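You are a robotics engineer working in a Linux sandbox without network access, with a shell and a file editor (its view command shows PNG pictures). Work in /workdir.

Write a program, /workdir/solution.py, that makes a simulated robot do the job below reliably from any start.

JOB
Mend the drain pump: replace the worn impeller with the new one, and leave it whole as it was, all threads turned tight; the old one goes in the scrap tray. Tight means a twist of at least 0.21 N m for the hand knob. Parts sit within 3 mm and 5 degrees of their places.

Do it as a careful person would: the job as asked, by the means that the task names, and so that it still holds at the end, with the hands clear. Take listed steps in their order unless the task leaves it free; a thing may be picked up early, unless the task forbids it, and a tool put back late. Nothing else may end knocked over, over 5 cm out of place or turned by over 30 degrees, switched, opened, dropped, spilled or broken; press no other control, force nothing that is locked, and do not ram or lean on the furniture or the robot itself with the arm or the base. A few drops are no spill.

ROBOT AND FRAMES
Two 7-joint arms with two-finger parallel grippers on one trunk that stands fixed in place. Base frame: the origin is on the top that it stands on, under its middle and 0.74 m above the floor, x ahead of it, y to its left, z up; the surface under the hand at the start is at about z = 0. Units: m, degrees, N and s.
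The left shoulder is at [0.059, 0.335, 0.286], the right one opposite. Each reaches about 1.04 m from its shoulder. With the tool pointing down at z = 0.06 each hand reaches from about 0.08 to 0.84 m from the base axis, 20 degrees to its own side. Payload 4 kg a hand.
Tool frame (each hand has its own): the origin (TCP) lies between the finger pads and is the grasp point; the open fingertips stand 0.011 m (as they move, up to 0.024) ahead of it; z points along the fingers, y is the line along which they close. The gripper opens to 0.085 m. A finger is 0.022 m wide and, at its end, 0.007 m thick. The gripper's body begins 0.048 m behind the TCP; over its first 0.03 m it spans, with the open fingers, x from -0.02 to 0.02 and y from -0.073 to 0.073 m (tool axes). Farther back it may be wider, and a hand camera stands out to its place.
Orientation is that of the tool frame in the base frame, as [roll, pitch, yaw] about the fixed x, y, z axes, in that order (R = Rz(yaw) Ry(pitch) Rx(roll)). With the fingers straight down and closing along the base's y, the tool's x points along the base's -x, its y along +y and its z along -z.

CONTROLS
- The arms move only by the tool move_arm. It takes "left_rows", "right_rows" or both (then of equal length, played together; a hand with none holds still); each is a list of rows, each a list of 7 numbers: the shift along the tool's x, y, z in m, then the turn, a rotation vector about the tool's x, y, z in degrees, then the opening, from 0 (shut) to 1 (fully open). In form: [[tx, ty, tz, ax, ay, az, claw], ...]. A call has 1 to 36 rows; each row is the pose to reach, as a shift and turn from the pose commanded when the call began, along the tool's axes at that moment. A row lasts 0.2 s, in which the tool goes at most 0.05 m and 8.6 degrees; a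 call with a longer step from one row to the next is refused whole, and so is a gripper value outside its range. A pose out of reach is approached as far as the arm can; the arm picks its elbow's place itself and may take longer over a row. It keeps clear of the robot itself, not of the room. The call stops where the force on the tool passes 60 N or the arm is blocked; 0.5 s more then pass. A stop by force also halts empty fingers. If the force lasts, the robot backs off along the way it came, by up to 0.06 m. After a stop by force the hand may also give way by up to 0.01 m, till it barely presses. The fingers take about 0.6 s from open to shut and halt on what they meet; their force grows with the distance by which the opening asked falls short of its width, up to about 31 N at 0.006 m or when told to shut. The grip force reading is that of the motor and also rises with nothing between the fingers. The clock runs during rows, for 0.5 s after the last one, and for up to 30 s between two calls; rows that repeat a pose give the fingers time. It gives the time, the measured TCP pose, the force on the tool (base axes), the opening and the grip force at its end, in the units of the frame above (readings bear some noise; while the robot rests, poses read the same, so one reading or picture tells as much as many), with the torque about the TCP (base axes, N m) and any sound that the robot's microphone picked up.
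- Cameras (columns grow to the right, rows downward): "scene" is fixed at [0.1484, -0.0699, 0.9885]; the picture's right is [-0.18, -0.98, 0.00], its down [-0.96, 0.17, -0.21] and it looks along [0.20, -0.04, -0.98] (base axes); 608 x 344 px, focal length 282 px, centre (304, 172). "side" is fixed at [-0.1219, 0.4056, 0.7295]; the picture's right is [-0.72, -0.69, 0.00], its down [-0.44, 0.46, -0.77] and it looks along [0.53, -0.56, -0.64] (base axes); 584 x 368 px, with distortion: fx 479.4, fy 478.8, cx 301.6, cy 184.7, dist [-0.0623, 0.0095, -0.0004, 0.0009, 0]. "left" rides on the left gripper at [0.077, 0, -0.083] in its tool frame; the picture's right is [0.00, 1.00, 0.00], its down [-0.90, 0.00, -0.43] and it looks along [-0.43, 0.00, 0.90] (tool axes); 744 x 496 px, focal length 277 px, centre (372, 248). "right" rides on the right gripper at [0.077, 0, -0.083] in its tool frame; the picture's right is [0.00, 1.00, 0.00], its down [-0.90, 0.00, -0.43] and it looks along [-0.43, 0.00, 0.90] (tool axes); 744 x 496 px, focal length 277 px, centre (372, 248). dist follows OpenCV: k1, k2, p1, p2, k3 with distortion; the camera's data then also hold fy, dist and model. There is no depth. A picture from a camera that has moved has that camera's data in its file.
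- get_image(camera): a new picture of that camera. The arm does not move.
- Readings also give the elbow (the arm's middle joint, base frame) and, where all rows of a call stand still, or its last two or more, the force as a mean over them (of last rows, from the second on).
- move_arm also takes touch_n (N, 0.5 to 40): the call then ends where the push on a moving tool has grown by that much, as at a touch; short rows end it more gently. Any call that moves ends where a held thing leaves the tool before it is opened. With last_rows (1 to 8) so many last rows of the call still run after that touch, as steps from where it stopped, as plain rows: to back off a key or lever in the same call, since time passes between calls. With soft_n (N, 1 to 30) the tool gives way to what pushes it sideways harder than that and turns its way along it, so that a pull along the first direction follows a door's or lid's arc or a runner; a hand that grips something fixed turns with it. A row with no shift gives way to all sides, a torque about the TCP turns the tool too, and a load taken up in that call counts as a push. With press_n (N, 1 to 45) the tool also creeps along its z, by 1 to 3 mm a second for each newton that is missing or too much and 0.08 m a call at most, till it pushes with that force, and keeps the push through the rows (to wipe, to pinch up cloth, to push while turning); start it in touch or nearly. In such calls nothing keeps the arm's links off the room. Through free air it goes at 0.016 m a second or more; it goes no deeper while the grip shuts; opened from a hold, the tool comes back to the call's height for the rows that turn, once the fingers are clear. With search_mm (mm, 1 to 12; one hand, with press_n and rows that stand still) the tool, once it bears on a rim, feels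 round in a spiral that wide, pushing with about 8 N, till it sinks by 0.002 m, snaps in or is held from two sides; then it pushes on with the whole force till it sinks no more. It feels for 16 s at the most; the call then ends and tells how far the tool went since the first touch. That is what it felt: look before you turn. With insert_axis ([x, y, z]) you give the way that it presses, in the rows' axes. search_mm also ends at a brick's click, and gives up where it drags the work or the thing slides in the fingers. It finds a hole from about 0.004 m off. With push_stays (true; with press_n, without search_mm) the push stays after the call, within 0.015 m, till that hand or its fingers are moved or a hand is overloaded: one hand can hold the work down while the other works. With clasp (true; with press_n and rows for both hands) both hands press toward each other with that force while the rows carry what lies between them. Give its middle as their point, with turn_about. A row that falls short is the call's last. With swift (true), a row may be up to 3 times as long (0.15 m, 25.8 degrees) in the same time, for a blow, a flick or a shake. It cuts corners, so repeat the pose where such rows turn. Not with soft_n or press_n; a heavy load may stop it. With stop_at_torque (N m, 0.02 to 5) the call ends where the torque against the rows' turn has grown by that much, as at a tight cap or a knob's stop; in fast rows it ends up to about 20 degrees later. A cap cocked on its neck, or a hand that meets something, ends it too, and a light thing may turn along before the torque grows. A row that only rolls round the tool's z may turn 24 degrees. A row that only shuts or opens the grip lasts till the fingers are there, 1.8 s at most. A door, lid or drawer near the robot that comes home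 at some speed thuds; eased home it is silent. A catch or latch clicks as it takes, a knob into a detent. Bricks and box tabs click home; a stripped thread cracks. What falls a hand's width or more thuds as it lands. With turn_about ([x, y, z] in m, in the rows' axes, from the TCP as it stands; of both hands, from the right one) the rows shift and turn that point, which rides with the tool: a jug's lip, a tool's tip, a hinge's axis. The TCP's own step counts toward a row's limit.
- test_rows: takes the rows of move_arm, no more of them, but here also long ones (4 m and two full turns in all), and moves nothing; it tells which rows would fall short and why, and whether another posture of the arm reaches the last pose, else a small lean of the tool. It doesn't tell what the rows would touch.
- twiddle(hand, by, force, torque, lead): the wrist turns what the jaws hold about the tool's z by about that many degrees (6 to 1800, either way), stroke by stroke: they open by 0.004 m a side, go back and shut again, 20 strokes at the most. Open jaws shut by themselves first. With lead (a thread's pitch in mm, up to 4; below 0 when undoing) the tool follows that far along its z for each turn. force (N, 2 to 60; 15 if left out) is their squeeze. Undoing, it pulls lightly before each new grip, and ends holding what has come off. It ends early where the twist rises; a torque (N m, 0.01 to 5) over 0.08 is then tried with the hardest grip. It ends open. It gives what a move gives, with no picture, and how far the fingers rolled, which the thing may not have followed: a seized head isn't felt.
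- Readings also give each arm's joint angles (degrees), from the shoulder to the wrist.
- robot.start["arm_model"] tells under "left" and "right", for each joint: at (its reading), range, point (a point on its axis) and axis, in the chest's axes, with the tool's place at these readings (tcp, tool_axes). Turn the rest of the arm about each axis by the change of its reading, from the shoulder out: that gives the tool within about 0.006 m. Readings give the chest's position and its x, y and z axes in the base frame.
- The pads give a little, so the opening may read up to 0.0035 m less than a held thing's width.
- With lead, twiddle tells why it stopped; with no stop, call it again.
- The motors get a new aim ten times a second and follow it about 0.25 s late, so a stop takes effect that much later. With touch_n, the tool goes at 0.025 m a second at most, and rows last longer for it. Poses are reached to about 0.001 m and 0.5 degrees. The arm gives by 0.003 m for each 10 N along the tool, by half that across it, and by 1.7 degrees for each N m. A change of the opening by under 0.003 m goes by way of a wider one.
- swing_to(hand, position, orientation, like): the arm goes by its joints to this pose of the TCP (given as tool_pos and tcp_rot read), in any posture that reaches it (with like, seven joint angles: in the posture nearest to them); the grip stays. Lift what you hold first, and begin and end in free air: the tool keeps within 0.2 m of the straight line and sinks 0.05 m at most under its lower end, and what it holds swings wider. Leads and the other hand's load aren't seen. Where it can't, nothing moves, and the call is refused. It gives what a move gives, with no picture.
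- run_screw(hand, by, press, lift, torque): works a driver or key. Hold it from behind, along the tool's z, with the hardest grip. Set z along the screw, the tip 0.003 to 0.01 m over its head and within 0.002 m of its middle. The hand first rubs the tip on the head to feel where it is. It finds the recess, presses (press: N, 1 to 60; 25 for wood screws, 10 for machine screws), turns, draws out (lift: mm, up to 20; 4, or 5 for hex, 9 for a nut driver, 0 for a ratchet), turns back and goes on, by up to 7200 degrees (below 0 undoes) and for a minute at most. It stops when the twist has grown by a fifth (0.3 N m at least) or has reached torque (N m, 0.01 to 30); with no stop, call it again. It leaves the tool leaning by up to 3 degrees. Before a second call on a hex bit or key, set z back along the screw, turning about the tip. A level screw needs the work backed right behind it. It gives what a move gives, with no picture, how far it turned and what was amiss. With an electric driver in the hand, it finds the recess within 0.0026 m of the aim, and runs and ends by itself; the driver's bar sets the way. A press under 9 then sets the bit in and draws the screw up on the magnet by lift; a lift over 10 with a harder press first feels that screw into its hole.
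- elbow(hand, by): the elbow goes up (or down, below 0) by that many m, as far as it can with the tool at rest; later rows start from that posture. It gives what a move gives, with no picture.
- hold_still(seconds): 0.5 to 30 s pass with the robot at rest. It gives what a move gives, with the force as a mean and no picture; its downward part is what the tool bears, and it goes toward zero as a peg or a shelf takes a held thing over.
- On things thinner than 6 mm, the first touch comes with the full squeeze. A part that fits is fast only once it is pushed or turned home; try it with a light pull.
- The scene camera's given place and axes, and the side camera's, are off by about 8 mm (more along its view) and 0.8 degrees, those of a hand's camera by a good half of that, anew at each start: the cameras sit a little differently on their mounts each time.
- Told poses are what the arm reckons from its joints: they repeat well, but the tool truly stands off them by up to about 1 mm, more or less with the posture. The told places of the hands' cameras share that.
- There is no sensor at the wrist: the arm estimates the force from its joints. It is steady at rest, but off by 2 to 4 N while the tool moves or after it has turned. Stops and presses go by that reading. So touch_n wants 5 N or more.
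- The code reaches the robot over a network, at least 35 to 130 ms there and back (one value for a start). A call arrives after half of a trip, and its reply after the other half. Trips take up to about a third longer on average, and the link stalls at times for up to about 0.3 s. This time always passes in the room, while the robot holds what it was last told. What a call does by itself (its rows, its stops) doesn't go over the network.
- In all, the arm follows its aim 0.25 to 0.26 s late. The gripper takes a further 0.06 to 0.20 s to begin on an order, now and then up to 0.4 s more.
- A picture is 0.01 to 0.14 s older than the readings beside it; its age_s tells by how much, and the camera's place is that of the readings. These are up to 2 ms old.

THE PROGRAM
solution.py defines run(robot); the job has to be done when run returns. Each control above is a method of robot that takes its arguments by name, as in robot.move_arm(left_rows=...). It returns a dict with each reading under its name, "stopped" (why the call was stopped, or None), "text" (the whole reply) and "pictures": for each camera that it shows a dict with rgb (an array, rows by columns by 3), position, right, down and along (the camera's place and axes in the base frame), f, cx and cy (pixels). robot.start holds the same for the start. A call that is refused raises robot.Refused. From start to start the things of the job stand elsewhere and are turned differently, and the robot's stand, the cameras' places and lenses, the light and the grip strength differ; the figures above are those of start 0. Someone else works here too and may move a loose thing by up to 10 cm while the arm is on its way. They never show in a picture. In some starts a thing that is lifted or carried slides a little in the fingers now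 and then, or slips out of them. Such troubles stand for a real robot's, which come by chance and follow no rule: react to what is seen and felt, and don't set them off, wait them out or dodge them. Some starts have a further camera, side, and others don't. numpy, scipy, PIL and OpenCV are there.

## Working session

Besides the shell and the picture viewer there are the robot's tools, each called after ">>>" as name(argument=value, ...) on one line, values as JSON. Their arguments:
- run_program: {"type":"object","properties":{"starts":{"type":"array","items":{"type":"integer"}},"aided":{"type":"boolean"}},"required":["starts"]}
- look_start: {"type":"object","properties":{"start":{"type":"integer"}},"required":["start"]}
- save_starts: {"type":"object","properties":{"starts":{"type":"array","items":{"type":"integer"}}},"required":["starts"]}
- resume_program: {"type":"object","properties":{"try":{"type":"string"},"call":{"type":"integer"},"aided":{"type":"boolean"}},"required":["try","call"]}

Start 0 reads:
t: 0.0
left_tool_pos: [0.4333, 0.1524, 0.3285]
left_tcp_rot: [180.0, -0.1, 180.0]
left_force: [0.0, 0.0, 0.0]
left_moment: [0.0, 0.0, 0.0]
left_opening: 0.0853
left_gripper_force: 0.1
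left_joint angles: [-12.1, 22.5, -55.1, 84.5, 18.4, 82.7, 136.8]
left_elbow: [0.211, 0.371, 0.6771]
right_tool_pos: [0.4686, -0.276, 0.3438]
right_tcp_rot: [179.9, 0.1, 180.0]
right_force: [0.0, 0.0, 0.0]
right_moment: [0.0, 0.0, 0.0]
right_opening: 0.0853
right_gripper_force: 0.1
right_joint angles: [-37.9, 29.6, -74.7, 82.4, 28.5, 89.0, 145.0]
right_elbow: [0.2142, -0.462, 0.6551]
chest position: [0.0, -0.0001, 0.2856]
chest axes: [[1.0, 0.0004, 0.0], [-0.0004, 1.0, 0.0], [0.0, 0.0, 1.0]]
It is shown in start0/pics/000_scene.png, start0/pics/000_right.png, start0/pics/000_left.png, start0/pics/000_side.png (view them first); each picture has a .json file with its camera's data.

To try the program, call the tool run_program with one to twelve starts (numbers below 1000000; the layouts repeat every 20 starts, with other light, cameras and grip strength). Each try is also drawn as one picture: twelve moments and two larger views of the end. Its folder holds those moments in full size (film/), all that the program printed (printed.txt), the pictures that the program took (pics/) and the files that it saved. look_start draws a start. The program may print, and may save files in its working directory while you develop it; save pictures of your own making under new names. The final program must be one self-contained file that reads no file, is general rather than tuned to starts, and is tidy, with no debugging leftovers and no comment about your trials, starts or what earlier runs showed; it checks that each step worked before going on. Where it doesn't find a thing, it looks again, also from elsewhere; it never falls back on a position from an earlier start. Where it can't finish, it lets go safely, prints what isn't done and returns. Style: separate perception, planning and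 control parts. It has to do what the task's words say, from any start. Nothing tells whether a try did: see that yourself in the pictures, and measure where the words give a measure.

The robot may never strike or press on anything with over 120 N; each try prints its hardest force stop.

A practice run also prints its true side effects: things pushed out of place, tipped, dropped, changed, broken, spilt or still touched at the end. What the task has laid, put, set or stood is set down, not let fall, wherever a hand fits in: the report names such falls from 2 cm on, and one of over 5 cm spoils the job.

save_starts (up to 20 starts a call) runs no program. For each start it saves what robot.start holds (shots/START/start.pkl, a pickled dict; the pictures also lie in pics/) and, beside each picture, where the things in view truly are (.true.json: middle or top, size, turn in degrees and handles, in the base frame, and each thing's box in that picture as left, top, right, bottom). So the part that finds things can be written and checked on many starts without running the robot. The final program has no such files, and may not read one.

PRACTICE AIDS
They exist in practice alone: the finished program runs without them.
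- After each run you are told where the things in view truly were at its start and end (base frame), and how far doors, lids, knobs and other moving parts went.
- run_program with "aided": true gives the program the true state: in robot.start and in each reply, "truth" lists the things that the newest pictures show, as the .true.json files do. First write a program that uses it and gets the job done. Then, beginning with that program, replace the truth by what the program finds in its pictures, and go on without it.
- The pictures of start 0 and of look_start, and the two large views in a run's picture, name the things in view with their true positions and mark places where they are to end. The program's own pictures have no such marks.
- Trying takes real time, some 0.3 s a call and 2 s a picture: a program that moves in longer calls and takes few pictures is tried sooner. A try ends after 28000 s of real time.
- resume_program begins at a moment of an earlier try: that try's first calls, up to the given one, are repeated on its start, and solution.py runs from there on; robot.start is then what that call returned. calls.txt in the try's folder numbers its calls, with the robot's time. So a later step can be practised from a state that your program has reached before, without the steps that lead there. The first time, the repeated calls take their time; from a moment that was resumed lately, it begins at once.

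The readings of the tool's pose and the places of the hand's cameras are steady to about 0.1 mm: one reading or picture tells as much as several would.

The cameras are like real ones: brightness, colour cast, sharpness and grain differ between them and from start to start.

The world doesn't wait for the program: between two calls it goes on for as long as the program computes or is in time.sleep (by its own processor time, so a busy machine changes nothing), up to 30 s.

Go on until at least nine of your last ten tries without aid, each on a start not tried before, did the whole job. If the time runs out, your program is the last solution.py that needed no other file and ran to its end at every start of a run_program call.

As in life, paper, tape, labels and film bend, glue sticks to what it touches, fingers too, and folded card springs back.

```bash
cd /workdir; ls -laR . | head -60; cat start0/pics/*.json; nproc; free -g; python3 -V; pip list 2>/dev/null | head -80
```

```text
.:
total 16
drwxr-xr-x  4 agent agent 4096 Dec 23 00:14 .
drwxr-xr-x 22 root  root  4096 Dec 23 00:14 ..
drwxr-xr-x  2 agent agent 4096 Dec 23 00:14 pics
drwxr-xr-x  3 agent agent 4096 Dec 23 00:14 start0

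./pics:
total 8
drwxr-xr-x 2 agent agent 4096 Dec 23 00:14 .
drwxr-xr-x 4 agent agent 4096 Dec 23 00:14 ..

./start0:
total 12
drwxr-xr-x 3 agent agent 4096 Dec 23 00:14 .
drwxr-xr-x 4 agent agent 4096 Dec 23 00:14 ..
drwxr-xr-x 2 agent agent 4096 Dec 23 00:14 pics

./start0/pics:
total 1680
drwxr-xr-x 2 agent agent   4096 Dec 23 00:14 .
drwxr-xr-x 3 agent agent   4096 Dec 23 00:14 ..
-rw-r--r-- 1 agent agent    191 Jan  1  1970 000_left.json
-rw-r--r-- 1 agent agent 528983 Jan  1  1970 000_left.png
-rw-r--r-- 1 agent agent    194 Jan  1  1970 000_right.json
-rw-r--r-- 1 agent agent 480861 Jan  1  1970 000_right.png
-rw-r--r-- 1 agent agent    200 Jan  1  1970 000_scene.json
-rw-r--r-- 1 agent agent 362141 Jan  1  1970 000_scene.png
-rw-r--r-- 1 agent agent    278 Jan  1  1970 000_side.json
-rw-r--r-- 1 agent agent 312971 Jan  1  1970 000_side.png
{"position": [0.3553, 0.1521, 0.4111], "right": [-0.0011, 1.0, 0.0], "down": [0.9037, 0.001, 0.4282], "along": [0.4282, 0.0005, -0.9037], "f": 277.0, "cx": 372.0, "cy": 248.0, "age_s": 0.034}{"position": [0.3921, -0.2772, 0.4268], "right": [-0.0018, 1.0, 0.0021], "down": [0.902, 0.0008, 0.4317], "along": [0.4317, 0.0027, -0.902], "f": 277.0, "cx": 372.0, "cy": 248.0, "age_s": 0.038}{"position": [0.1484, -0.0699, 0.9885], "right": [-0.1759, -0.9844, 0.0], "down": [-0.9628, 0.1721, -0.2081], "along": [0.2049, -0.0366, -0.9781], "f": 281.7, "cx": 304.0, "cy": 172.0, "age_s": 0.028}{"position": [-0.1219, 0.4056, 0.7295], "right": [-0.7226, -0.6913, 0.0], "down": [-0.4413, 0.4613, -0.7697], "along": [0.5321, -0.5562, -0.6384], "f": 479.4, "cx": 301.6, "cy": 184.7, "fy": 478.8, "dist": [-0.0623, 0.0095, -0.0004, 0.0009, 0], "model": "radial", "age_s": 0.05}2
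               total        used        free      shared  buff/cache   available
Mem:               3           0           3           0           0           3
Swap:              0           0           0
Python 3.13.15
```

View /workdir/start0/pics/000_scene.png

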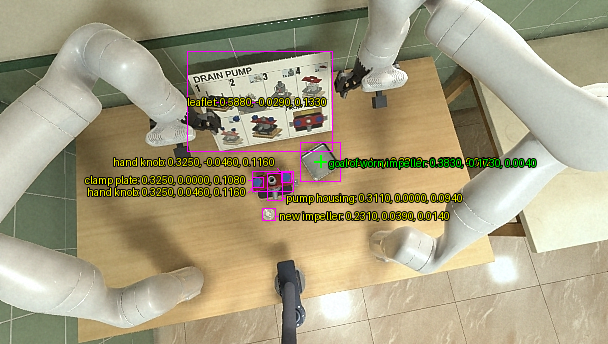

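View /workdir/start0/pics/000_right.png

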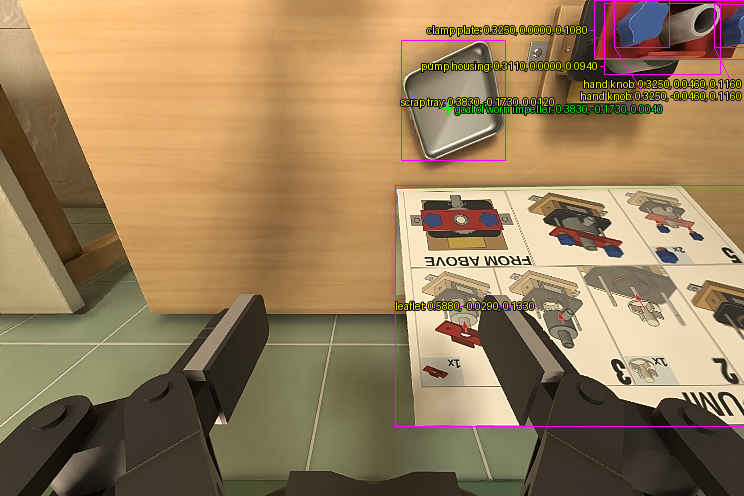

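View /workdir/start0/pics/000_left.png

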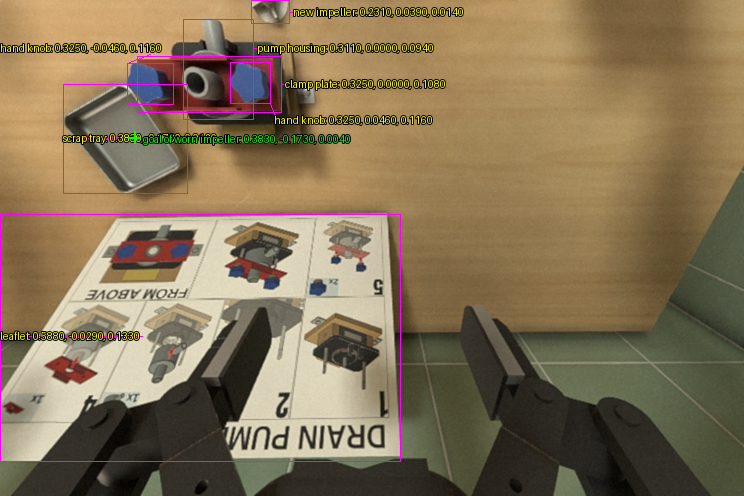

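View /workdir/start0/pics/000_side.png

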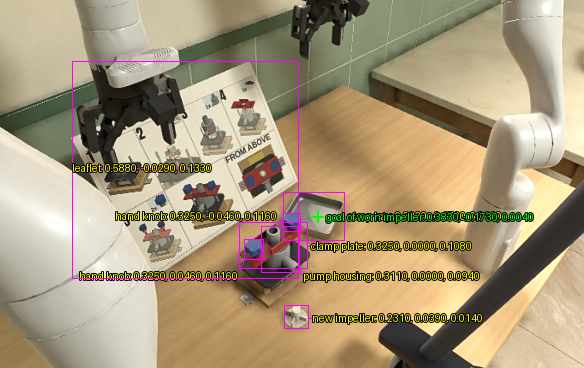

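>>> save_starts(starts=[0,1,2,3,4,5,6,7,8,9,10,11,12,13,14,15,16,17,18,19])

```text
shots/0: start.pkl, pics/000_scene.true.json, pics/000_right.true.json, pics/000_left.true.json, pics/000_side.true.json
shots/1: start.pkl, pics/000_scene.true.json, pics/000_right.true.json, pics/000_left.true.json, pics/000_side.true.json
shots/2: start.pkl, pics/000_scene.true.json, pics/000_right.true.json, pics/000_left.true.json, pics/000_side.true.json
shots/3: start.pkl, pics/000_scene.true.json, pics/000_right.true.json, pics/000_left.true.json, pics/000_side.true.json
shots/4: start.pkl, pics/000_scene.true.json, pics/000_right.true.json, pics/000_left.true.json, pics/000_side.true.json
shots/5: start.pkl, pics/000_scene.true.json, pics/000_right.true.json, pics/000_left.true.json, pics/000_side.true.json
shots/6: start.pkl, pics/000_scene.true.json, pics/000_right.true.json, pics/000_left.true.json, pics/000_side.true.json
shots/7: start.pkl, pics/000_scene.true.json, pics/000_right.true.json, pics/000_left.true.json, pics/000_side.true.json
shots/8: start.pkl, pics/000_scene.true.json, pics/000_right.true.json, pics/000_left.true.json, pics/000_side.true.json
shots/9: start.pkl, pics/000_scene.true.json, pics/000_right.true.json, pics/000_left.true.json, pics/000_side.true.json
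shots/10: start.pkl, pics/000_scene.true.json, pics/000_right.true.json, pics/000_left.true.json, pics/000_side.true.json
shots/11: start.pkl, pics/000_scene.true.json, pics/000_right.true.json, pics/000_left.true.json, pics/000_side.true.json
shots/12: start.pkl, pics/000_scene.true.json, pics/000_right.true.json, pics/000_left.true.json, pics/000_side.true.json
shots/13: start.pkl, pics/000_scene.true.json, pics/000_right.true.json, pics/000_left.true.json, pics/000_side.true.json
shots/14: start.pkl, pics/000_scene.true.json, pics/000_right.true.json, pics/000_left.true.json, pics/000_side.true.json
shots/15: start.pkl, pics/000_scene.true.json, pics/000_right.true.json, pics/000_left.true.json, pics/000_side.true.json
shots/16: start.pkl, pics/000_scene.true.json, pics/000_right.true.json, pics/000_left.true.json, pics/000_side.true.json
shots/17: start.pkl, pics/000_scene.true.json, pics/000_right.true.json, pics/000_left.true.json, pics/000_side.true.json
shots/18: start.pkl, pics/000_scene.true.json, pics/000_right.true.json, pics/000_left.true.json, pics/000_side.true.json
shots/19: start.pkl, pics/000_scene.true.json, pics/000_right.true.json, pics/000_left.true.json, pics/000_side.true.json
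```

```bash
cd /workdir; ls shots/0 shots/0/pics; cat shots/0/pics/000_scene.true.json; echo; python3 -c "
import pickle
d=pickle.load(open('shots/0/start.pkl','rb'))
for k,v in d.items():
    if k=='pictures':
        for c,p in v.items(): print(c,{a:(b if a!='rgb' else b.shape) for a,b in p.items()})
    else: print(k,v)
import cv2,scipy,numpy; print(cv2.__version__,scipy.__version__,numpy.__version__)
"; python3 -c "import mujoco"; python3 -c "import torch"; python3 -c "import matplotlib"; python3 -c "import sklearn"; python3 -c "import skimage"; which gcc g++ cc
```

```text
shots/0:
pics
start.pkl

shots/0/pics:
000_left.json
000_left.png
000_left.true.json
000_right.json
000_right.png
000_right.true.json
000_scene.json
000_scene.png
000_scene.true.json
000_side.json
000_side.png
000_side.true.json
{"time_s": 0.0, "things": [{"name": "new impeller", "centre": [0.231, 0.039, 0.014], "size": [0.042, 0.042, 0.028], "yaw": -157.0, "tilt": 0, "foot_top_z": [0.0, 0.028], "box": [262, 208, 275, 220]}, {"name": "pump housing", "centre": [0.311, 0.0, 0.094], "size": [0.058, 0.085, 0.072], "yaw": -90.0, "tilt": 0, "foot_top_z": [0.058, 0.13], "box": [267, 173, 282, 200]}, {"name": "clamp plate", "centre": [0.325, 0.0, 0.108], "size": [0.128, 0.044, 0.016], "yaw": -90.0, "tilt": 0, "foot_top_z": [0.1, 0.116], "box": [252, 171, 293, 191]}, {"name": "hand knob", "centre": [0.325, 0.046, 0.116], "size": [0.032, 0.03, 0.025], "yaw": -90.0, "tilt": 0, "foot_top_z": [0.104, 0.129], "box": [252, 177, 263, 187]}, {"name": "hand knob", "centre": [0.325, -0.046, 0.116], "size": [0.032, 0.03, 0.025], "yaw": -90.0, "tilt": 0, "foot_top_z": [0.104, 0.129], "box": [281, 172, 291, 182]}, {"name": "bomba scrap", "top": [0.383, -0.173, 0.004], "size": [0.104, 0.104], "yaw": 22.0}, {"name": "leaflet",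 "centre": [0.588, -0.029, 0.133], "size": [0.42, 0.193, 0.265], "yaw": -89.0, "tilt": 0, "foot_top_z": [0.0, 0.265], "box": [187, 51, 332, 151]}, {"name": "scrap tray", "centre": [0.383, -0.173, 0.012], "size": [0.11, 0.11, 0.024], "yaw": 22.0, "tilt": 0, "foot_top_z": [0.0, 0.024], "box": [300, 142, 340, 181]}]}
stopped None
text t: 0.0
left_tool_pos: [0.4333, 0.1524, 0.3285]
left_tcp_rot: [180.0, -0.1, 180.0]
left_force: [0.0, 0.0, 0.0]
left_moment: [0.0, 0.0, 0.0]
left_opening: 0.0853
left_gripper_force: 0.1
left_joint angles: [-12.1, 22.5, -55.1, 84.5, 18.4, 82.7, 136.8]
left_elbow: [0.211, 0.371, 0.6771]
right_tool_pos: [0.4686, -0.276, 0.3438]
right_tcp_rot: [179.9, 0.1, 180.0]
right_force: [0.0, 0.0, 0.0]
right_moment: [0.0, 0.0, 0.0]
right_opening: 0.0853
right_gripper_force: 0.1
right_joint angles: [-37.9, 29.6, -74.7, 82.4, 28.5, 89.0, 145.0]
right_elbow: [0.2142, -0.462, 0.6551]
chest position: [0.0, -0.0001, 0.2856]
chest axes: [[1.0, 0.0004, 0.0], [-0.0004, 1.0, 0.0], [0.0, 0.0, 1.0]]
t 0.0
left_tool_pos [0.4333, 0.1524, 0.3285]
left_tcp_rot [180.0, -0.1, 180.0]
left_force [0.0, 0.0, 0.0]
left_moment [0.0, 0.0, 0.0]
left_opening 0.0853
left_gripper_force 0.1
left_joint angles [-12.1, 22.5, -55.1, 84.5, 18.4, 82.7, 136.8]
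left_elbow [0.211, 0.371, 0.6771]
right_tool_pos [0.4686, -0.276, 0.3438]
right_tcp_rot [179.9, 0.1, 180.0]
right_force [0.0, 0.0, 0.0]
right_moment [0.0, 0.0, 0.0]
right_opening 0.0853
right_gripper_force 0.1
right_joint angles [-37.9, 29.6, -74.7, 82.4, 28.5, 89.0, 145.0]
right_elbow [0.2142, -0.462, 0.6551]
chest position [0.0, -0.0001, 0.2856]
chest axes [[1.0, 0.0004, 0.0], [-0.0004, 1.0, 0.0], [0.0, 0.0, 1.0]]
scene {'position': array([ 0.1484, -0.0699,  0.9885]), 'right': array([-0.1759, -0.9844,  0.    ]), 'down': array([-0.9628,  0.1721, -0.2081]), 'along': array([ 0.2049, -0.0366, -0.9781]), 'f': 281.7, 'cx': 304.0, 'cy': 172.0, 'age_s': 0.028, 'rgb': (344, 608, 3)}
right {'position': array([ 0.3921, -0.2772,  0.4268]), 'right': array([-0.0018,  1.    ,  0.0021]), 'down': array([9.020e-01, 8.000e-04, 4.317e-01]), 'along': array([ 0.4317,  0.0027, -0.902 ]), 'f': 277.0, 'cx': 372.0, 'cy': 248.0, 'age_s': 0.038, 'rgb': (496, 744, 3)}
left {'position': array([0.3553, 0.1521, 0.4111]), 'right': array([-0.0011,  1.    ,  0.    ]), 'down': array([0.9037, 0.001 , 0.4282]), 'along': array([ 4.282e-01,  5.000e-04, -9.037e-01]), 'f': 277.0, 'cx': 372.0, 'cy': 248.0, 'age_s': 0.034, 'rgb': (496, 744, 3)}
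side {'position': array([-0.1219,  0.4056,  0.7295]), 'right': array([-0.7226, -0.6913,  0.    ]), 'down': array([-0.4413,  0.4613, -0.7697]), 'along': array([ 0.5321, -0.5562, -0.6384]), 'f': 479.4, 'cx': 301.6, 'cy': 184.7, 'fy': 478.8, 'dist': array([-0.0623,  0.0095, -0.0004,  0.0009,  0.    ]), 'model': 'radial', 'age_s': 0.05, 'rgb': (368, 584, 3)}
arm_model {'left': {'at': [-12.14, 22.49, -55.08, 84.46, 18.37, 82.68, 136.76], 'range': [[-175.0, 175.0], [-126.0, 126.0], [-175.0, 175.0], [2.0, 145.0], [-175.0, 175.0], [-117.0, 117.0], [-175.0, 175.0]], 'point': [[0.06, 0.33, -0.1283], [0.0589, 0.3353, 0.0], [0.1362, 0.3584, 0.1944], [0.2109, 0.3707, 0.3908], [0.3575, 0.2246, 0.366], [0.4339, 0.1525, 0.3523], [0.4335, 0.1523, 0.1849]], 'axis': [[0.0, 0.0, -1.0], [-0.2103, 0.9776, 0.0], [0.3739, 0.0804, 0.924], [0.6203, 0.7189, -0.3136], [0.7224, -0.6794, -0.1287], [0.685, 0.7285, -0.0012], [-0.0018, 0.0001, -1.0]], 'slides': [False, False, False, False, False, False, False], 'tcp': [0.4332, 0.1524, 0.0428], 'tool_axes': [[-1.0, 0.0, 0.0018], [0.0, 1.0, 0.0001], [-0.0018, 0.0001, -1.0]]}, 'right': {'at': [-37.86, 29.64, -74.66, 82.35, 28.45, 89.01, 144.95], 'range': [[-175.0, 175.0], [-126.0, 126.0], [-175.0, 175.0], [2.0, 145.0], [-175.0, 175.0], [-117.0, 117.0], [-175.0, 175.0]], 'point': [[0.06, -0.33, -0.1283], [0.0567, -0.3342, 0.0], [0.1349, -0.4031, 0.1829], [0.2139, -0.4624, 0.3688], [0.3813, -0.338, 0.3689], [0.4679, -0.2771, 0.3674], [0.4682, -0.2765, 0.1999]], 'axis': [[0.0, 0.0, 1.0], [0.6137, 0.7896, 0.0], [-0.3905, 0.3035, -0.8691], [-0.4994, 0.7233, 0.477], [-0.8185, -0.5744, 0.0141], [-0.5745, 0.8185, 0.0006], [-0.0022, -0.0023, 1.0]], 'slides': [False, False, False, False, False, False, False], 'tcp': [0.4685, -0.2762, 0.0579], 'tool_axes': [[-1.0, -0.0002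, -0.0022], [-0.0003, 1.0, 0.0023], [0.0022, 0.0023, -1.0]]}}
4.12.0 1.16.1 2.3.5Traceback (most recent call last):
  File "<string>", line 1, in <module>
    import torch
ModuleNotFoundError: No module named 'torch'
Traceback (most recent call last):
  File "<string>", line 1, in <module>
    import matplotlib
ModuleNotFoundError: No module named 'matplotlib'
Traceback (most recent call last):
  File "<string>", line 1, in <module>
    import sklearn
ModuleNotFoundError: No module named 'sklearn'
Traceback (most recent call last):
  File "<string>", line 1, in <module>
    import skimage
ModuleNotFoundError: No module named 'skimage'
which: no gcc in (/usr/local/sbin:/usr/local/bin:/usr/sbin:/usr/bin:/sbin:/bin)
which: no g++ in (/usr/local/sbin:/usr/local/bin:/usr/sbin:/usr/bin:/sbin:/bin)
which: no cc in (/usr/local/sbin:/usr/local/bin:/usr/sbin:/usr/bin:/sbin:/bin)
```

```bash
cd /workdir; python3 -c "
import json,pickle,glob
for s in range(20):
    d=pickle.load(open(f'shots/{s}/start.pkl','rb'))
    print('==',s,list(d['pictures']),d['left_tool_pos'],d['right_tool_pos'],d['left_tcp_rot'],d['right_tcp_rot'],d['chest position'], d['arm_model']['left']['point'][0], d['pictures']['left']['f'], d['pictures']['left']['rgb'].shape, 'dist' in d['pictures']['left'])
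    T={}
    for f in glob.glob(f'shots/{s}/pics/*.true.json'):
        for t in json.load(open(f))['things']:
            T[(t['name'],tuple(t.get('centre',t.get('top'))))]=t
    for k,t in sorted(T.items()):
        if k[0]!='bomba scrap': print('  ',k,t['size'],t['yaw'],t.get('foot_top_z'))
"
```

```text
== 0 ['scene', 'right', 'left', 'side'] [0.4333, 0.1524, 0.3285] [0.4686, -0.276, 0.3438] [180.0, -0.1, 180.0] [179.9, 0.1, 180.0] [0.0, -0.0001, 0.2856] [0.06, 0.33, -0.1283] 277.0 (496, 744, 3) False
   ('clamp plate', (0.325, 0.0, 0.108)) [0.128, 0.044, 0.016] -90.0 [0.1, 0.116]
   ('hand knob', (0.325, -0.046, 0.116)) [0.032, 0.03, 0.025] -90.0 [0.104, 0.129]
   ('hand knob', (0.325, 0.046, 0.116)) [0.032, 0.03, 0.025] -90.0 [0.104, 0.129]
   ('leaflet', (0.588, -0.029, 0.133)) [0.42, 0.193, 0.265] -89.0 [0.0, 0.265]
   ('new impeller', (0.231, 0.039, 0.014)) [0.042, 0.042, 0.028] -157.0 [0.0, 0.028]
   ('pump housing', (0.311, 0.0, 0.094)) [0.058, 0.085, 0.072] -90.0 [0.058, 0.13]
   ('scrap tray', (0.383, -0.173, 0.012)) [0.11, 0.11, 0.024] 22.0 [0.0, 0.024]
== 1 ['scene', 'right', 'left', 'side'] [0.4848, 0.3284, 0.3333] [0.4536, -0.0754, 0.3404] [-180.0, 0.0, 179.9] [180.0, 0.0, 180.0] [0.0001, -0.0, 0.2857] [0.06, 0.33, -0.1283] 277.0 (496, 744, 3) False
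   ('clamp plate', (0.325, 0.1, 0.108)) [0.128, 0.044, 0.016] -90.0 [0.1, 0.116]
   ('hand knob', (0.325, 0.054, 0.116)) [0.032, 0.03, 0.025] -90.0 [0.104, 0.129]
   ('hand knob', (0.325, 0.146, 0.116)) [0.032, 0.03, 0.025] -90.0 [0.104, 0.129]
   ('leaflet', (0.516, 0.133, 0.133)) [0.42, 0.193, 0.265] -77.0 [0.0, 0.265]
   ('new impeller', (0.157, -0.036, 0.014)) [0.042, 0.042, 0.028] 21.0 [0.0, 0.028]
   ('pump housing', (0.311, 0.1, 0.094)) [0.058, 0.085, 0.072] -90.0 [0.058, 0.13]
   ('scrap tray', (0.395, -0.19, 0.012)) [0.11, 0.11, 0.024] -90.0 [0.0, 0.024]
== 2 ['scene', 'right', 'left', 'side'] [0.3733, 0.2686, 0.375] [0.363, -0.0996, 0.3678] [180.0, 0.1, 180.0] [-179.9, 0.0, 180.0] [-0.0001, -0.0, 0.2859] [0.06, 0.33, -0.1283] 277.0 (496, 744, 3) False
   ('clamp plate', (0.275, 0.05, 0.108)) [0.128, 0.044, 0.016] -90.0 [0.1, 0.116]
   ('hand knob', (0.275, 0.004, 0.116)) [0.032, 0.03, 0.025] -90.0 [0.104, 0.129]
   ('hand knob', (0.275, 0.096, 0.116)) [0.032, 0.03, 0.025] -90.0 [0.104, 0.129]
   ('leaflet', (0.517, -0.029, 0.133)) [0.42, 0.193, 0.265] -94.0 [0.0, 0.265]
   ('new impeller', (0.19, 0.168, 0.014)) [0.042, 0.042, 0.028] 56.0 [0.0, 0.028]
   ('pump housing', (0.261, 0.05, 0.094)) [0.058, 0.085, 0.072] -90.0 [0.058, 0.13]
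   ('scrap tray', (0.327, -0.159, 0.012)) [0.11, 0.11, 0.024] -91.0 [0.0, 0.024]
== 3 ['scene', 'right', 'left', 'side'] [0.3648, 0.0913, 0.3334] [0.4664, -0.2793, 0.3107] [-180.0, 0.0, -180.0] [180.0, 0.0, -180.0] [-0.0, -0.0, 0.2859] [0.06, 0.33, -0.1283] 277.0 (496, 744, 3) False
   ('clamp plate', (0.325, 0.0, 0.108)) [0.128, 0.044, 0.016] -90.0 [0.1, 0.116]
   ('hand knob', (0.325, -0.046, 0.116)) [0.032, 0.03, 0.025] -90.0 [0.104, 0.129]
   ('hand knob', (0.325, 0.046, 0.116)) [0.032, 0.03, 0.025] -90.0 [0.104, 0.129]
   ('leaflet', (0.54, 0.045, 0.133)) [0.42, 0.193, 0.265] -82.0 [0.0, 0.265]
   ('new impeller', (0.229, -0.178, 0.014)) [0.042, 0.042, 0.028] 99.0 [0.0, 0.028]
   ('pump housing', (0.311, 0.0, 0.094)) [0.058, 0.085, 0.072] -90.0 [0.058, 0.13]
   ('scrap tray', (0.395, -0.29, 0.012)) [0.11, 0.11, 0.024] -90.0 [0.0, 0.024]
   ('worn impeller', (0.325, 0.0, 0.078)) [0.042, 0.042, 0.028] -90.0 [0.064, 0.092]
== 4 ['scene', 'right', 'left', 'side'] [0.3314, 0.1784, 0.3814] [0.3553, -0.1239, 0.3935] [-180.0, 0.0, 180.0] [-180.0, 0.0, -180.0] [-0.0001, -0.0001, 0.286] [0.06, 0.33, -0.1283] 277.0 (496, 744, 3) False
   ('clamp plate', (0.325, 0.05, 0.108)) [0.128, 0.044, 0.016] -90.0 [0.1, 0.116]
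   ('hand knob', (0.325, 0.004, 0.116)) [0.032, 0.03, 0.025] -90.0 [0.104, 0.129]
   ('hand knob', (0.325, 0.096, 0.116)) [0.032, 0.03, 0.025] -90.0 [0.104, 0.129]
   ('leaflet', (0.602, 0.091, 0.133)) [0.42, 0.193, 0.265] -92.0 [0.0, 0.265]
   ('new impeller', (0.42, 0.09, 0.014)) [0.042, 0.042, 0.028] 167.0 [0.0, 0.028]
   ('pump housing', (0.311, 0.05, 0.094)) [0.058, 0.085, 0.072] -90.0 [0.058, 0.13]
   ('scrap tray', (0.389, -0.093, 0.012)) [0.11, 0.11, 0.024] 151.0 [0.0, 0.024]
== 5 ['scene', 'right', 'left', 'side'] [0.3995, 0.4844, 0.321] [0.3758, 0.0134, 0.3504] [179.9, 0.0, 180.0] [180.0, 0.0, -179.9] [-0.0, 0.0002, 0.2859] [0.06, 0.33, -0.1283] 277.0 (496, 744, 3) False
   ('clamp plate', (0.225, 0.15, 0.108)) [0.128, 0.044, 0.016] -90.0 [0.1, 0.116]
   ('hand knob', (0.225, 0.104, 0.116)) [0.032, 0.03, 0.025] -90.0 [0.104, 0.129]
   ('hand knob', (0.225, 0.196, 0.116)) [0.032, 0.03, 0.025] -90.0 [0.104, 0.129]
   ('leaflet', (0.472, 0.176, 0.133)) [0.42, 0.193, 0.265] -101.0 [0.0, 0.265]
   ('new impeller', (0.207, 0.273, 0.014)) [0.042, 0.042, 0.028] -177.0 [0.0, 0.028]
   ('pump housing', (0.211, 0.15, 0.094)) [0.058, 0.085, 0.072] -90.0 [0.058, 0.13]
   ('scrap tray', (0.295, -0.14, 0.012)) [0.11, 0.11, 0.024] -90.0 [0.0, 0.024]
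== 6 ['scene', 'right', 'left', 'side'] [0.414, 0.4705, 0.3377] [0.3749, -0.0304, 0.3081] [180.0, 0.0, -180.0] [-180.0, 0.0, -180.0] [-0.0, -0.0001, 0.286] [0.06, 0.33, -0.1283] 277.0 (496, 744, 3) False
   ('clamp plate', (0.275, 0.15, 0.108)) [0.128, 0.044, 0.016] -90.0 [0.1, 0.116]
   ('hand knob', (0.275, 0.104, 0.116)) [0.032, 0.03, 0.025] -90.0 [0.104, 0.129]
   ('hand knob', (0.275, 0.196, 0.116)) [0.032, 0.03, 0.025] -90.0 [0.104, 0.129]
   ('leaflet', (0.499, 0.233, 0.133)) [0.42, 0.193, 0.265] -72.0 [0.0, 0.265]
   ('new impeller', (0.133, 0.067, 0.014)) [0.042, 0.042, 0.028] -173.0 [0.0, 0.028]
   ('pump housing', (0.261, 0.15, 0.094)) [0.058, 0.085, 0.072] -90.0 [0.058, 0.13]
   ('scrap tray', (0.345, -0.14, 0.012)) [0.11, 0.11, 0.024] -90.0 [0.0, 0.024]
== 7 ['scene', 'right', 'left', 'side'] [0.4681, 0.2757, 0.3644] [0.4415, -0.1259, 0.2936] [179.9, 0.1, 179.9] [179.9, 0.0, -179.9] [0.0002, -0.0, 0.2859] [0.06, 0.33, -0.1283] 277.0 (496, 744, 3) False
   ('clamp plate', (0.325, 0.1, 0.108)) [0.128, 0.044, 0.016] -90.0 [0.1, 0.116]
   ('hand knob', (0.325, 0.054, 0.116)) [0.032, 0.03, 0.025] -90.0 [0.104, 0.129]
   ('hand knob', (0.325, 0.146, 0.116)) [0.032, 0.03, 0.025] -90.0 [0.104, 0.129]
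   ('leaflet', (0.599, 0.102, 0.133)) [0.42, 0.193, 0.265] -94.0 [0.0, 0.265]
   ('new impeller', (0.214, 0.09, 0.014)) [0.042, 0.042, 0.028] 125.0 [0.0, 0.028]
   ('pump housing', (0.311, 0.1, 0.094)) [0.058, 0.085, 0.072] -90.0 [0.058, 0.13]
   ('scrap tray', (0.395, -0.19, 0.012)) [0.11, 0.11, 0.024] -90.0 [0.0, 0.024]
== 8 ['scene', 'right', 'left', 'side'] [0.3153, 0.2046, 0.3991] [0.367, -0.0811, 0.3863] [180.0, 0.0, -180.0] [180.0, -0.1, -179.9] [-0.0001, -0.0001, 0.2859] [0.06, 0.33, -0.1283] 277.0 (496, 744, 3) False
   ('clamp plate', (0.325, 0.15, 0.108)) [0.128, 0.044, 0.016] -90.0 [0.1, 0.116]
   ('hand knob', (0.325, 0.104, 0.116)) [0.032, 0.03, 0.025] -90.0 [0.104, 0.129]
   ('hand knob', (0.325, 0.196, 0.116)) [0.032, 0.03, 0.025] -90.0 [0.104, 0.129]
   ('leaflet', (0.499, 0.248, 0.133)) [0.42, 0.193, 0.265] -89.0 [0.0, 0.265]
   ('new impeller', (0.412, -0.019, 0.014)) [0.042, 0.042, 0.028] 37.0 [0.0, 0.028]
   ('pump housing', (0.311, 0.15, 0.094)) [0.058, 0.085, 0.072] -90.0 [0.058, 0.13]
   ('scrap tray', (0.395, -0.14, 0.012)) [0.11, 0.11, 0.024] -90.0 [0.0, 0.024]
   ('worn impeller', (0.325, 0.15, 0.078)) [0.042, 0.042, 0.028] -90.0 [0.064, 0.092]
== 9 ['scene', 'right', 'left', 'side'] [0.4374, 0.4488, 0.3856] [0.3762, -0.0064, 0.3] [-180.0, 0.0, -179.9] [179.9, 0.0, -179.9] [0.0001, -0.0001, 0.2859] [0.06, 0.33, -0.1283] 277.0 (496, 744, 3) False
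   ('clamp plate', (0.325, 0.15, 0.108)) [0.128, 0.044, 0.016] -90.0 [0.1, 0.116]
   ('hand knob', (0.325, 0.104, 0.116)) [0.032, 0.03, 0.025] -90.0 [0.104, 0.129]
   ('hand knob', (0.325, 0.196, 0.116)) [0.032, 0.03, 0.025] -90.0 [0.104, 0.129]
   ('leaflet', (0.541, 0.135, 0.133)) [0.42, 0.193, 0.265] -86.0 [0.0, 0.265]
   ('new impeller', (0.346, 0.003, 0.014)) [0.042, 0.042, 0.028] 48.0 [0.0, 0.028]
   ('pump housing', (0.311, 0.15, 0.094)) [0.058, 0.085, 0.072] -90.0 [0.058, 0.13]
   ('scrap tray', (0.198, -0.065, 0.012)) [0.11, 0.11, 0.024] -162.0 [0.0, 0.024]
== 10 ['scene', 'right', 'left', 'side'] [0.3988, 0.4845, 0.2981] [0.3744, -0.0356, 0.2966] [179.9, 0.1, 180.0] [180.0, 0.0, -180.0] [0.0002, 0.0, 0.2857] [0.06, 0.33, -0.1283] 277.0 (496, 744, 3) False
   ('clamp plate', (0.225, 0.15, 0.108)) [0.128, 0.044, 0.016] -90.0 [0.1, 0.116]
   ('hand knob', (0.225, 0.104, 0.116)) [0.032, 0.03, 0.025] -90.0 [0.104, 0.129]
   ('hand knob', (0.225, 0.196, 0.116)) [0.032, 0.03, 0.025] -90.0 [0.104, 0.129]
   ('leaflet', (0.443, 0.208, 0.133)) [0.42, 0.193, 0.265] -80.0 [0.0, 0.265]
   ('new impeller', (0.225, 0.03, 0.014)) [0.042, 0.042, 0.028] -44.0 [0.0, 0.028]
   ('pump housing', (0.211, 0.15, 0.094)) [0.058, 0.085, 0.072] -90.0 [0.058, 0.13]
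   ('scrap tray', (0.295, -0.14, 0.012)) [0.11, 0.11, 0.024] -90.0 [0.0, 0.024]
== 11 ['scene', 'right', 'left', 'side'] [0.3335, 0.1759, 0.3908] [0.4333, -0.1544, 0.3307] [179.9, 0.0, -179.8] [179.9, 0.1, 180.0] [-0.0, -0.0001, 0.2859] [0.06, 0.33, -0.1283] 277.0 (496, 744, 3) False
   ('clamp plate', (0.325, 0.1, 0.108)) [0.128, 0.044, 0.016] -90.0 [0.1, 0.116]
   ('hand knob', (0.325, 0.054, 0.116)) [0.032, 0.03, 0.025] -90.0 [0.104, 0.129]
   ('hand knob', (0.325, 0.146, 0.116)) [0.032, 0.03, 0.025] -90.0 [0.104, 0.129]
   ('leaflet', (0.575, 0.176, 0.133)) [0.42, 0.193, 0.265] -81.0 [0.0, 0.265]
   ('new impeller', (0.135, -0.05, 0.014)) [0.042, 0.042, 0.028] 177.0 [0.0, 0.028]
   ('pump housing', (0.311, 0.1, 0.094)) [0.058, 0.085, 0.072] -90.0 [0.058, 0.13]
   ('scrap tray', (0.395, -0.19, 0.012)) [0.11, 0.11, 0.024] -90.0 [0.0, 0.024]
   ('worn impeller', (0.325, 0.1, 0.078)) [0.042, 0.042, 0.028] -90.0 [0.064, 0.092]
== 12 ['scene', 'right', 'left', 'side'] [0.3268, 0.1852, 0.3789] [0.3592, -0.11, 0.3649] [-180.0, 0.1, 179.8] [-180.0, 0.0, 180.0] [0.0001, -0.0001, 0.286] [0.06, 0.33, -0.1283] 277.0 (496, 744, 3) False
   ('clamp plate', (0.325, 0.1, 0.108)) [0.128, 0.044, 0.016] -90.0 [0.1, 0.116]
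   ('hand knob', (0.325, 0.054, 0.116)) [0.032, 0.03, 0.025] -90.0 [0.104, 0.129]
   ('hand knob', (0.325, 0.146, 0.116)) [0.032, 0.03, 0.025] -90.0 [0.104, 0.129]
   ('leaflet', (0.521, 0.111, 0.133)) [0.42, 0.193, 0.265] -89.0 [0.0, 0.265]
   ('new impeller', (0.268, -0.022, 0.014)) [0.042, 0.042, 0.028] 98.0 [0.0, 0.028]
   ('pump housing', (0.311, 0.1, 0.094)) [0.058, 0.085, 0.072] -90.0 [0.058, 0.13]
   ('scrap tray', (0.395, -0.19, 0.012)) [0.11, 0.11, 0.024] -90.0 [0.0, 0.024]
   ('worn impeller', (0.325, 0.1, 0.078)) [0.042, 0.042, 0.028] -90.0 [0.064, 0.092]
== 13 ['scene', 'right', 'left', 'side'] [0.3528, 0.1312, 0.3956] [0.4148, -0.1977, 0.3609] [180.0, 0.2, 180.0] [-180.0, 0.0, -179.9] [-0.0001, 0.0001, 0.2858] [0.06, 0.33, -0.1283] 277.0 (496, 744, 3) False
   ('clamp plate', (0.325, 0.05, 0.108)) [0.128, 0.044, 0.016] -90.0 [0.1, 0.116]
   ('hand knob', (0.325, 0.004, 0.116)) [0.032, 0.03, 0.025] -90.0 [0.104, 0.129]
   ('hand knob', (0.325, 0.096, 0.116)) [0.032, 0.03, 0.025] -90.0 [0.104, 0.129]
   ('leaflet', (0.573, 0.104, 0.133)) [0.42, 0.193, 0.265] -87.0 [0.0, 0.265]
   ('new impeller', (0.271, -0.124, 0.014)) [0.042, 0.042, 0.028] 113.0 [0.0, 0.028]
   ('pump housing', (0.311, 0.05, 0.094)) [0.058, 0.085, 0.072] -90.0 [0.058, 0.13]
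   ('scrap tray', (0.375, -0.162, 0.012)) [0.11, 0.11, 0.024] 3.0 [0.0, 0.024]
   ('worn impeller', (0.325, 0.05, 0.078)) [0.042, 0.042, 0.028] -90.0 [0.064, 0.092]
== 14 ['scene', 'right', 'left', 'side'] [0.3111, 0.2107, 0.3959] [0.4585, -0.0323, 0.3651] [-180.0, 0.0, 179.9] [179.9, 0.0, -180.0] [0.0, -0.0, 0.2856] [0.06, 0.33, -0.1283] 277.0 (496, 744, 3) False
   ('clamp plate', (0.325, 0.1, 0.108)) [0.128, 0.044, 0.016] -90.0 [0.1, 0.116]
   ('hand knob', (0.325, 0.054, 0.116)) [0.032, 0.03, 0.025] -90.0 [0.104, 0.129]
   ('hand knob', (0.325, 0.146, 0.116)) [0.032, 0.03, 0.025] -90.0 [0.104, 0.129]
   ('leaflet', (0.518, 0.213, 0.133)) [0.42, 0.193, 0.265] -96.0 [0.0, 0.265]
   ('new impeller', (0.188, 0.134, 0.014)) [0.042, 0.042, 0.028] 58.0 [0.0, 0.028]
   ('pump housing', (0.311, 0.1, 0.094)) [0.058, 0.085, 0.072] -90.0 [0.058, 0.13]
   ('scrap tray', (0.259, -0.082, 0.012)) [0.11, 0.11, 0.024] 100.0 [0.0, 0.024]
== 15 ['scene', 'right', 'left', 'side'] [0.45, 0.4363, 0.3721] [0.4595, 0.0169, 0.362] [-180.0, 0.0, -180.0] [180.0, 0.0, -180.0] [-0.0, -0.0001, 0.2859] [0.06, 0.33, -0.1283] 277.0 (496, 744, 3) False
   ('clamp plate', (0.325, 0.2, 0.108)) [0.128, 0.044, 0.016] -90.0 [0.1, 0.116]
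   ('hand knob', (0.325, 0.154, 0.116)) [0.032, 0.03, 0.025] -90.0 [0.104, 0.129]
   ('hand knob', (0.325, 0.246, 0.116)) [0.032, 0.03, 0.025] -90.0 [0.104, 0.129]
   ('leaflet', (0.592, 0.211, 0.133)) [0.42, 0.193, 0.265] -93.0 [0.0, 0.265]
   ('new impeller', (0.318, 0.018, 0.014)) [0.042, 0.042, 0.028] 116.0 [0.0, 0.028]
   ('pump housing', (0.311, 0.2, 0.094)) [0.058, 0.085, 0.072] -90.0 [0.058, 0.13]
   ('scrap tray', (0.189, -0.036, 0.012)) [0.11, 0.11, 0.024] 168.0 [0.0, 0.024]
== 16 ['scene', 'right', 'left', 'side'] [0.3698, 0.2743, 0.3669] [0.4405, -0.1314, 0.3481] [-180.0, 0.1, -179.8] [180.0, 0.0, -180.0] [-0.0, -0.0001, 0.2861] [0.06, 0.33, -0.1283] 277.0 (496, 744, 3) False
   ('clamp plate', (0.325, 0.1, 0.108)) [0.128, 0.044, 0.016] -90.0 [0.1, 0.116]
   ('hand knob', (0.325, 0.054, 0.116)) [0.032, 0.03, 0.025] -90.0 [0.104, 0.129]
   ('hand knob', (0.325, 0.146, 0.116)) [0.032, 0.03, 0.025] -90.0 [0.104, 0.129]
   ('leaflet', (0.585, 0.153, 0.133)) [0.42, 0.193, 0.265] -100.0 [0.0, 0.265]
   ('new impeller', (0.222, -0.045, 0.014)) [0.042, 0.042, 0.028] 161.0 [0.0, 0.028]
   ('pump housing', (0.311, 0.1, 0.094)) [0.058, 0.085, 0.072] -90.0 [0.058, 0.13]
   ('scrap tray', (0.395, -0.19, 0.012)) [0.11, 0.11, 0.024] -90.0 [0.0, 0.024]
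== 17 ['scene', 'right', 'left', 'side'] [0.4193, 0.1895, 0.3038] [0.4913, -0.2331, 0.3095] [-180.0, 0.0, -179.9] [180.0, 0.1, -179.9] [-0.0, -0.0, 0.2858] [0.06, 0.33, -0.1283] 277.0 (496, 744, 3) False
   ('clamp plate', (0.325, 0.0, 0.108)) [0.128, 0.044, 0.016] -90.0 [0.1, 0.116]
   ('hand knob', (0.325, -0.046, 0.116)) [0.032, 0.03, 0.025] -90.0 [0.104, 0.129]
   ('hand knob', (0.325, 0.046, 0.116)) [0.032, 0.03, 0.025] -90.0 [0.104, 0.129]
   ('leaflet', (0.592, -0.098, 0.133)) [0.42, 0.193, 0.265] -89.0 [0.0, 0.265]
   ('new impeller', (0.399, 0.13, 0.014)) [0.042, 0.042, 0.028] 95.0 [0.0, 0.028]
   ('pump housing', (0.311, 0.0, 0.094)) [0.058, 0.085, 0.072] -90.0 [0.058, 0.13]
   ('scrap tray', (0.371, -0.149, 0.012)) [0.11, 0.11, 0.024] 68.0 [0.0, 0.024]
== 18 ['scene', 'right', 'left', 'side'] [0.4439, 0.313, 0.2962] [0.3721, -0.0538, 0.3878] [-179.9, 0.1, -179.9] [-179.9, -0.1, -179.9] [-0.0001, -0.0, 0.2858] [0.06, 0.33, -0.1283] 277.0 (496, 744, 3) False
   ('clamp plate', (0.325, 0.15, 0.108)) [0.128, 0.044, 0.016] -90.0 [0.1, 0.116]
   ('hand knob', (0.325, 0.104, 0.116)) [0.032, 0.03, 0.025] -90.0 [0.104, 0.129]
   ('hand knob', (0.325, 0.196, 0.116)) [0.032, 0.03, 0.025] -90.0 [0.104, 0.129]
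   ('leaflet', (0.621, 0.08, 0.133)) [0.42, 0.193, 0.265] -90.0 [0.0, 0.265]
   ('new impeller', (0.185, -0.076, 0.014)) [0.042, 0.042, 0.028] 83.0 [0.0, 0.028]
   ('pump housing', (0.311, 0.15, 0.094)) [0.058, 0.085, 0.072] -90.0 [0.058, 0.13]
   ('scrap tray', (0.395, -0.14, 0.012)) [0.11, 0.11, 0.024] -90.0 [0.0, 0.024]
== 19 ['scene', 'right', 'left', 'side'] [0.4198, 0.4606, 0.3904] [0.3762, -0.014, 0.3195] [-180.0, 0.1, 180.0] [180.0, 0.0, -180.0] [0.0, -0.0001, 0.2858] [0.06, 0.33, -0.1283] 277.0 (496, 744, 3) False
   ('clamp plate', (0.275, 0.2, 0.108)) [0.128, 0.044, 0.016] -90.0 [0.1, 0.116]
   ('hand knob', (0.275, 0.154, 0.116)) [0.032, 0.03, 0.025] -90.0 [0.104, 0.129]
   ('hand knob', (0.275, 0.246, 0.116)) [0.032, 0.03, 0.025] -90.0 [0.104, 0.129]
   ('leaflet', (0.555, 0.198, 0.133)) [0.42, 0.193, 0.265] -94.0 [0.0, 0.265]
   ('new impeller', (0.367, -0.116, 0.014)) [0.042, 0.042, 0.028] -120.0 [0.0, 0.028]
   ('pump housing', (0.261, 0.2, 0.094)) [0.058, 0.085, 0.072] -90.0 [0.058, 0.13]
   ('scrap tray', (0.342, 0.04, 0.012)) [0.11, 0.11, 0.024] 138.0 [0.0, 0.024]
```

```bash
cd /workdir; mkdir -p v; python3 -c "
from PIL import Image
W=Image.new('RGB',(608*3,344*4))
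for s in range(12):
    W.paste(Image.open(f'shots/{s}/pics/000_scene.png'),(608*(s%3),344*(s//3)))
W.save('v/scenes.png')
"
```

```text
(no output)
```

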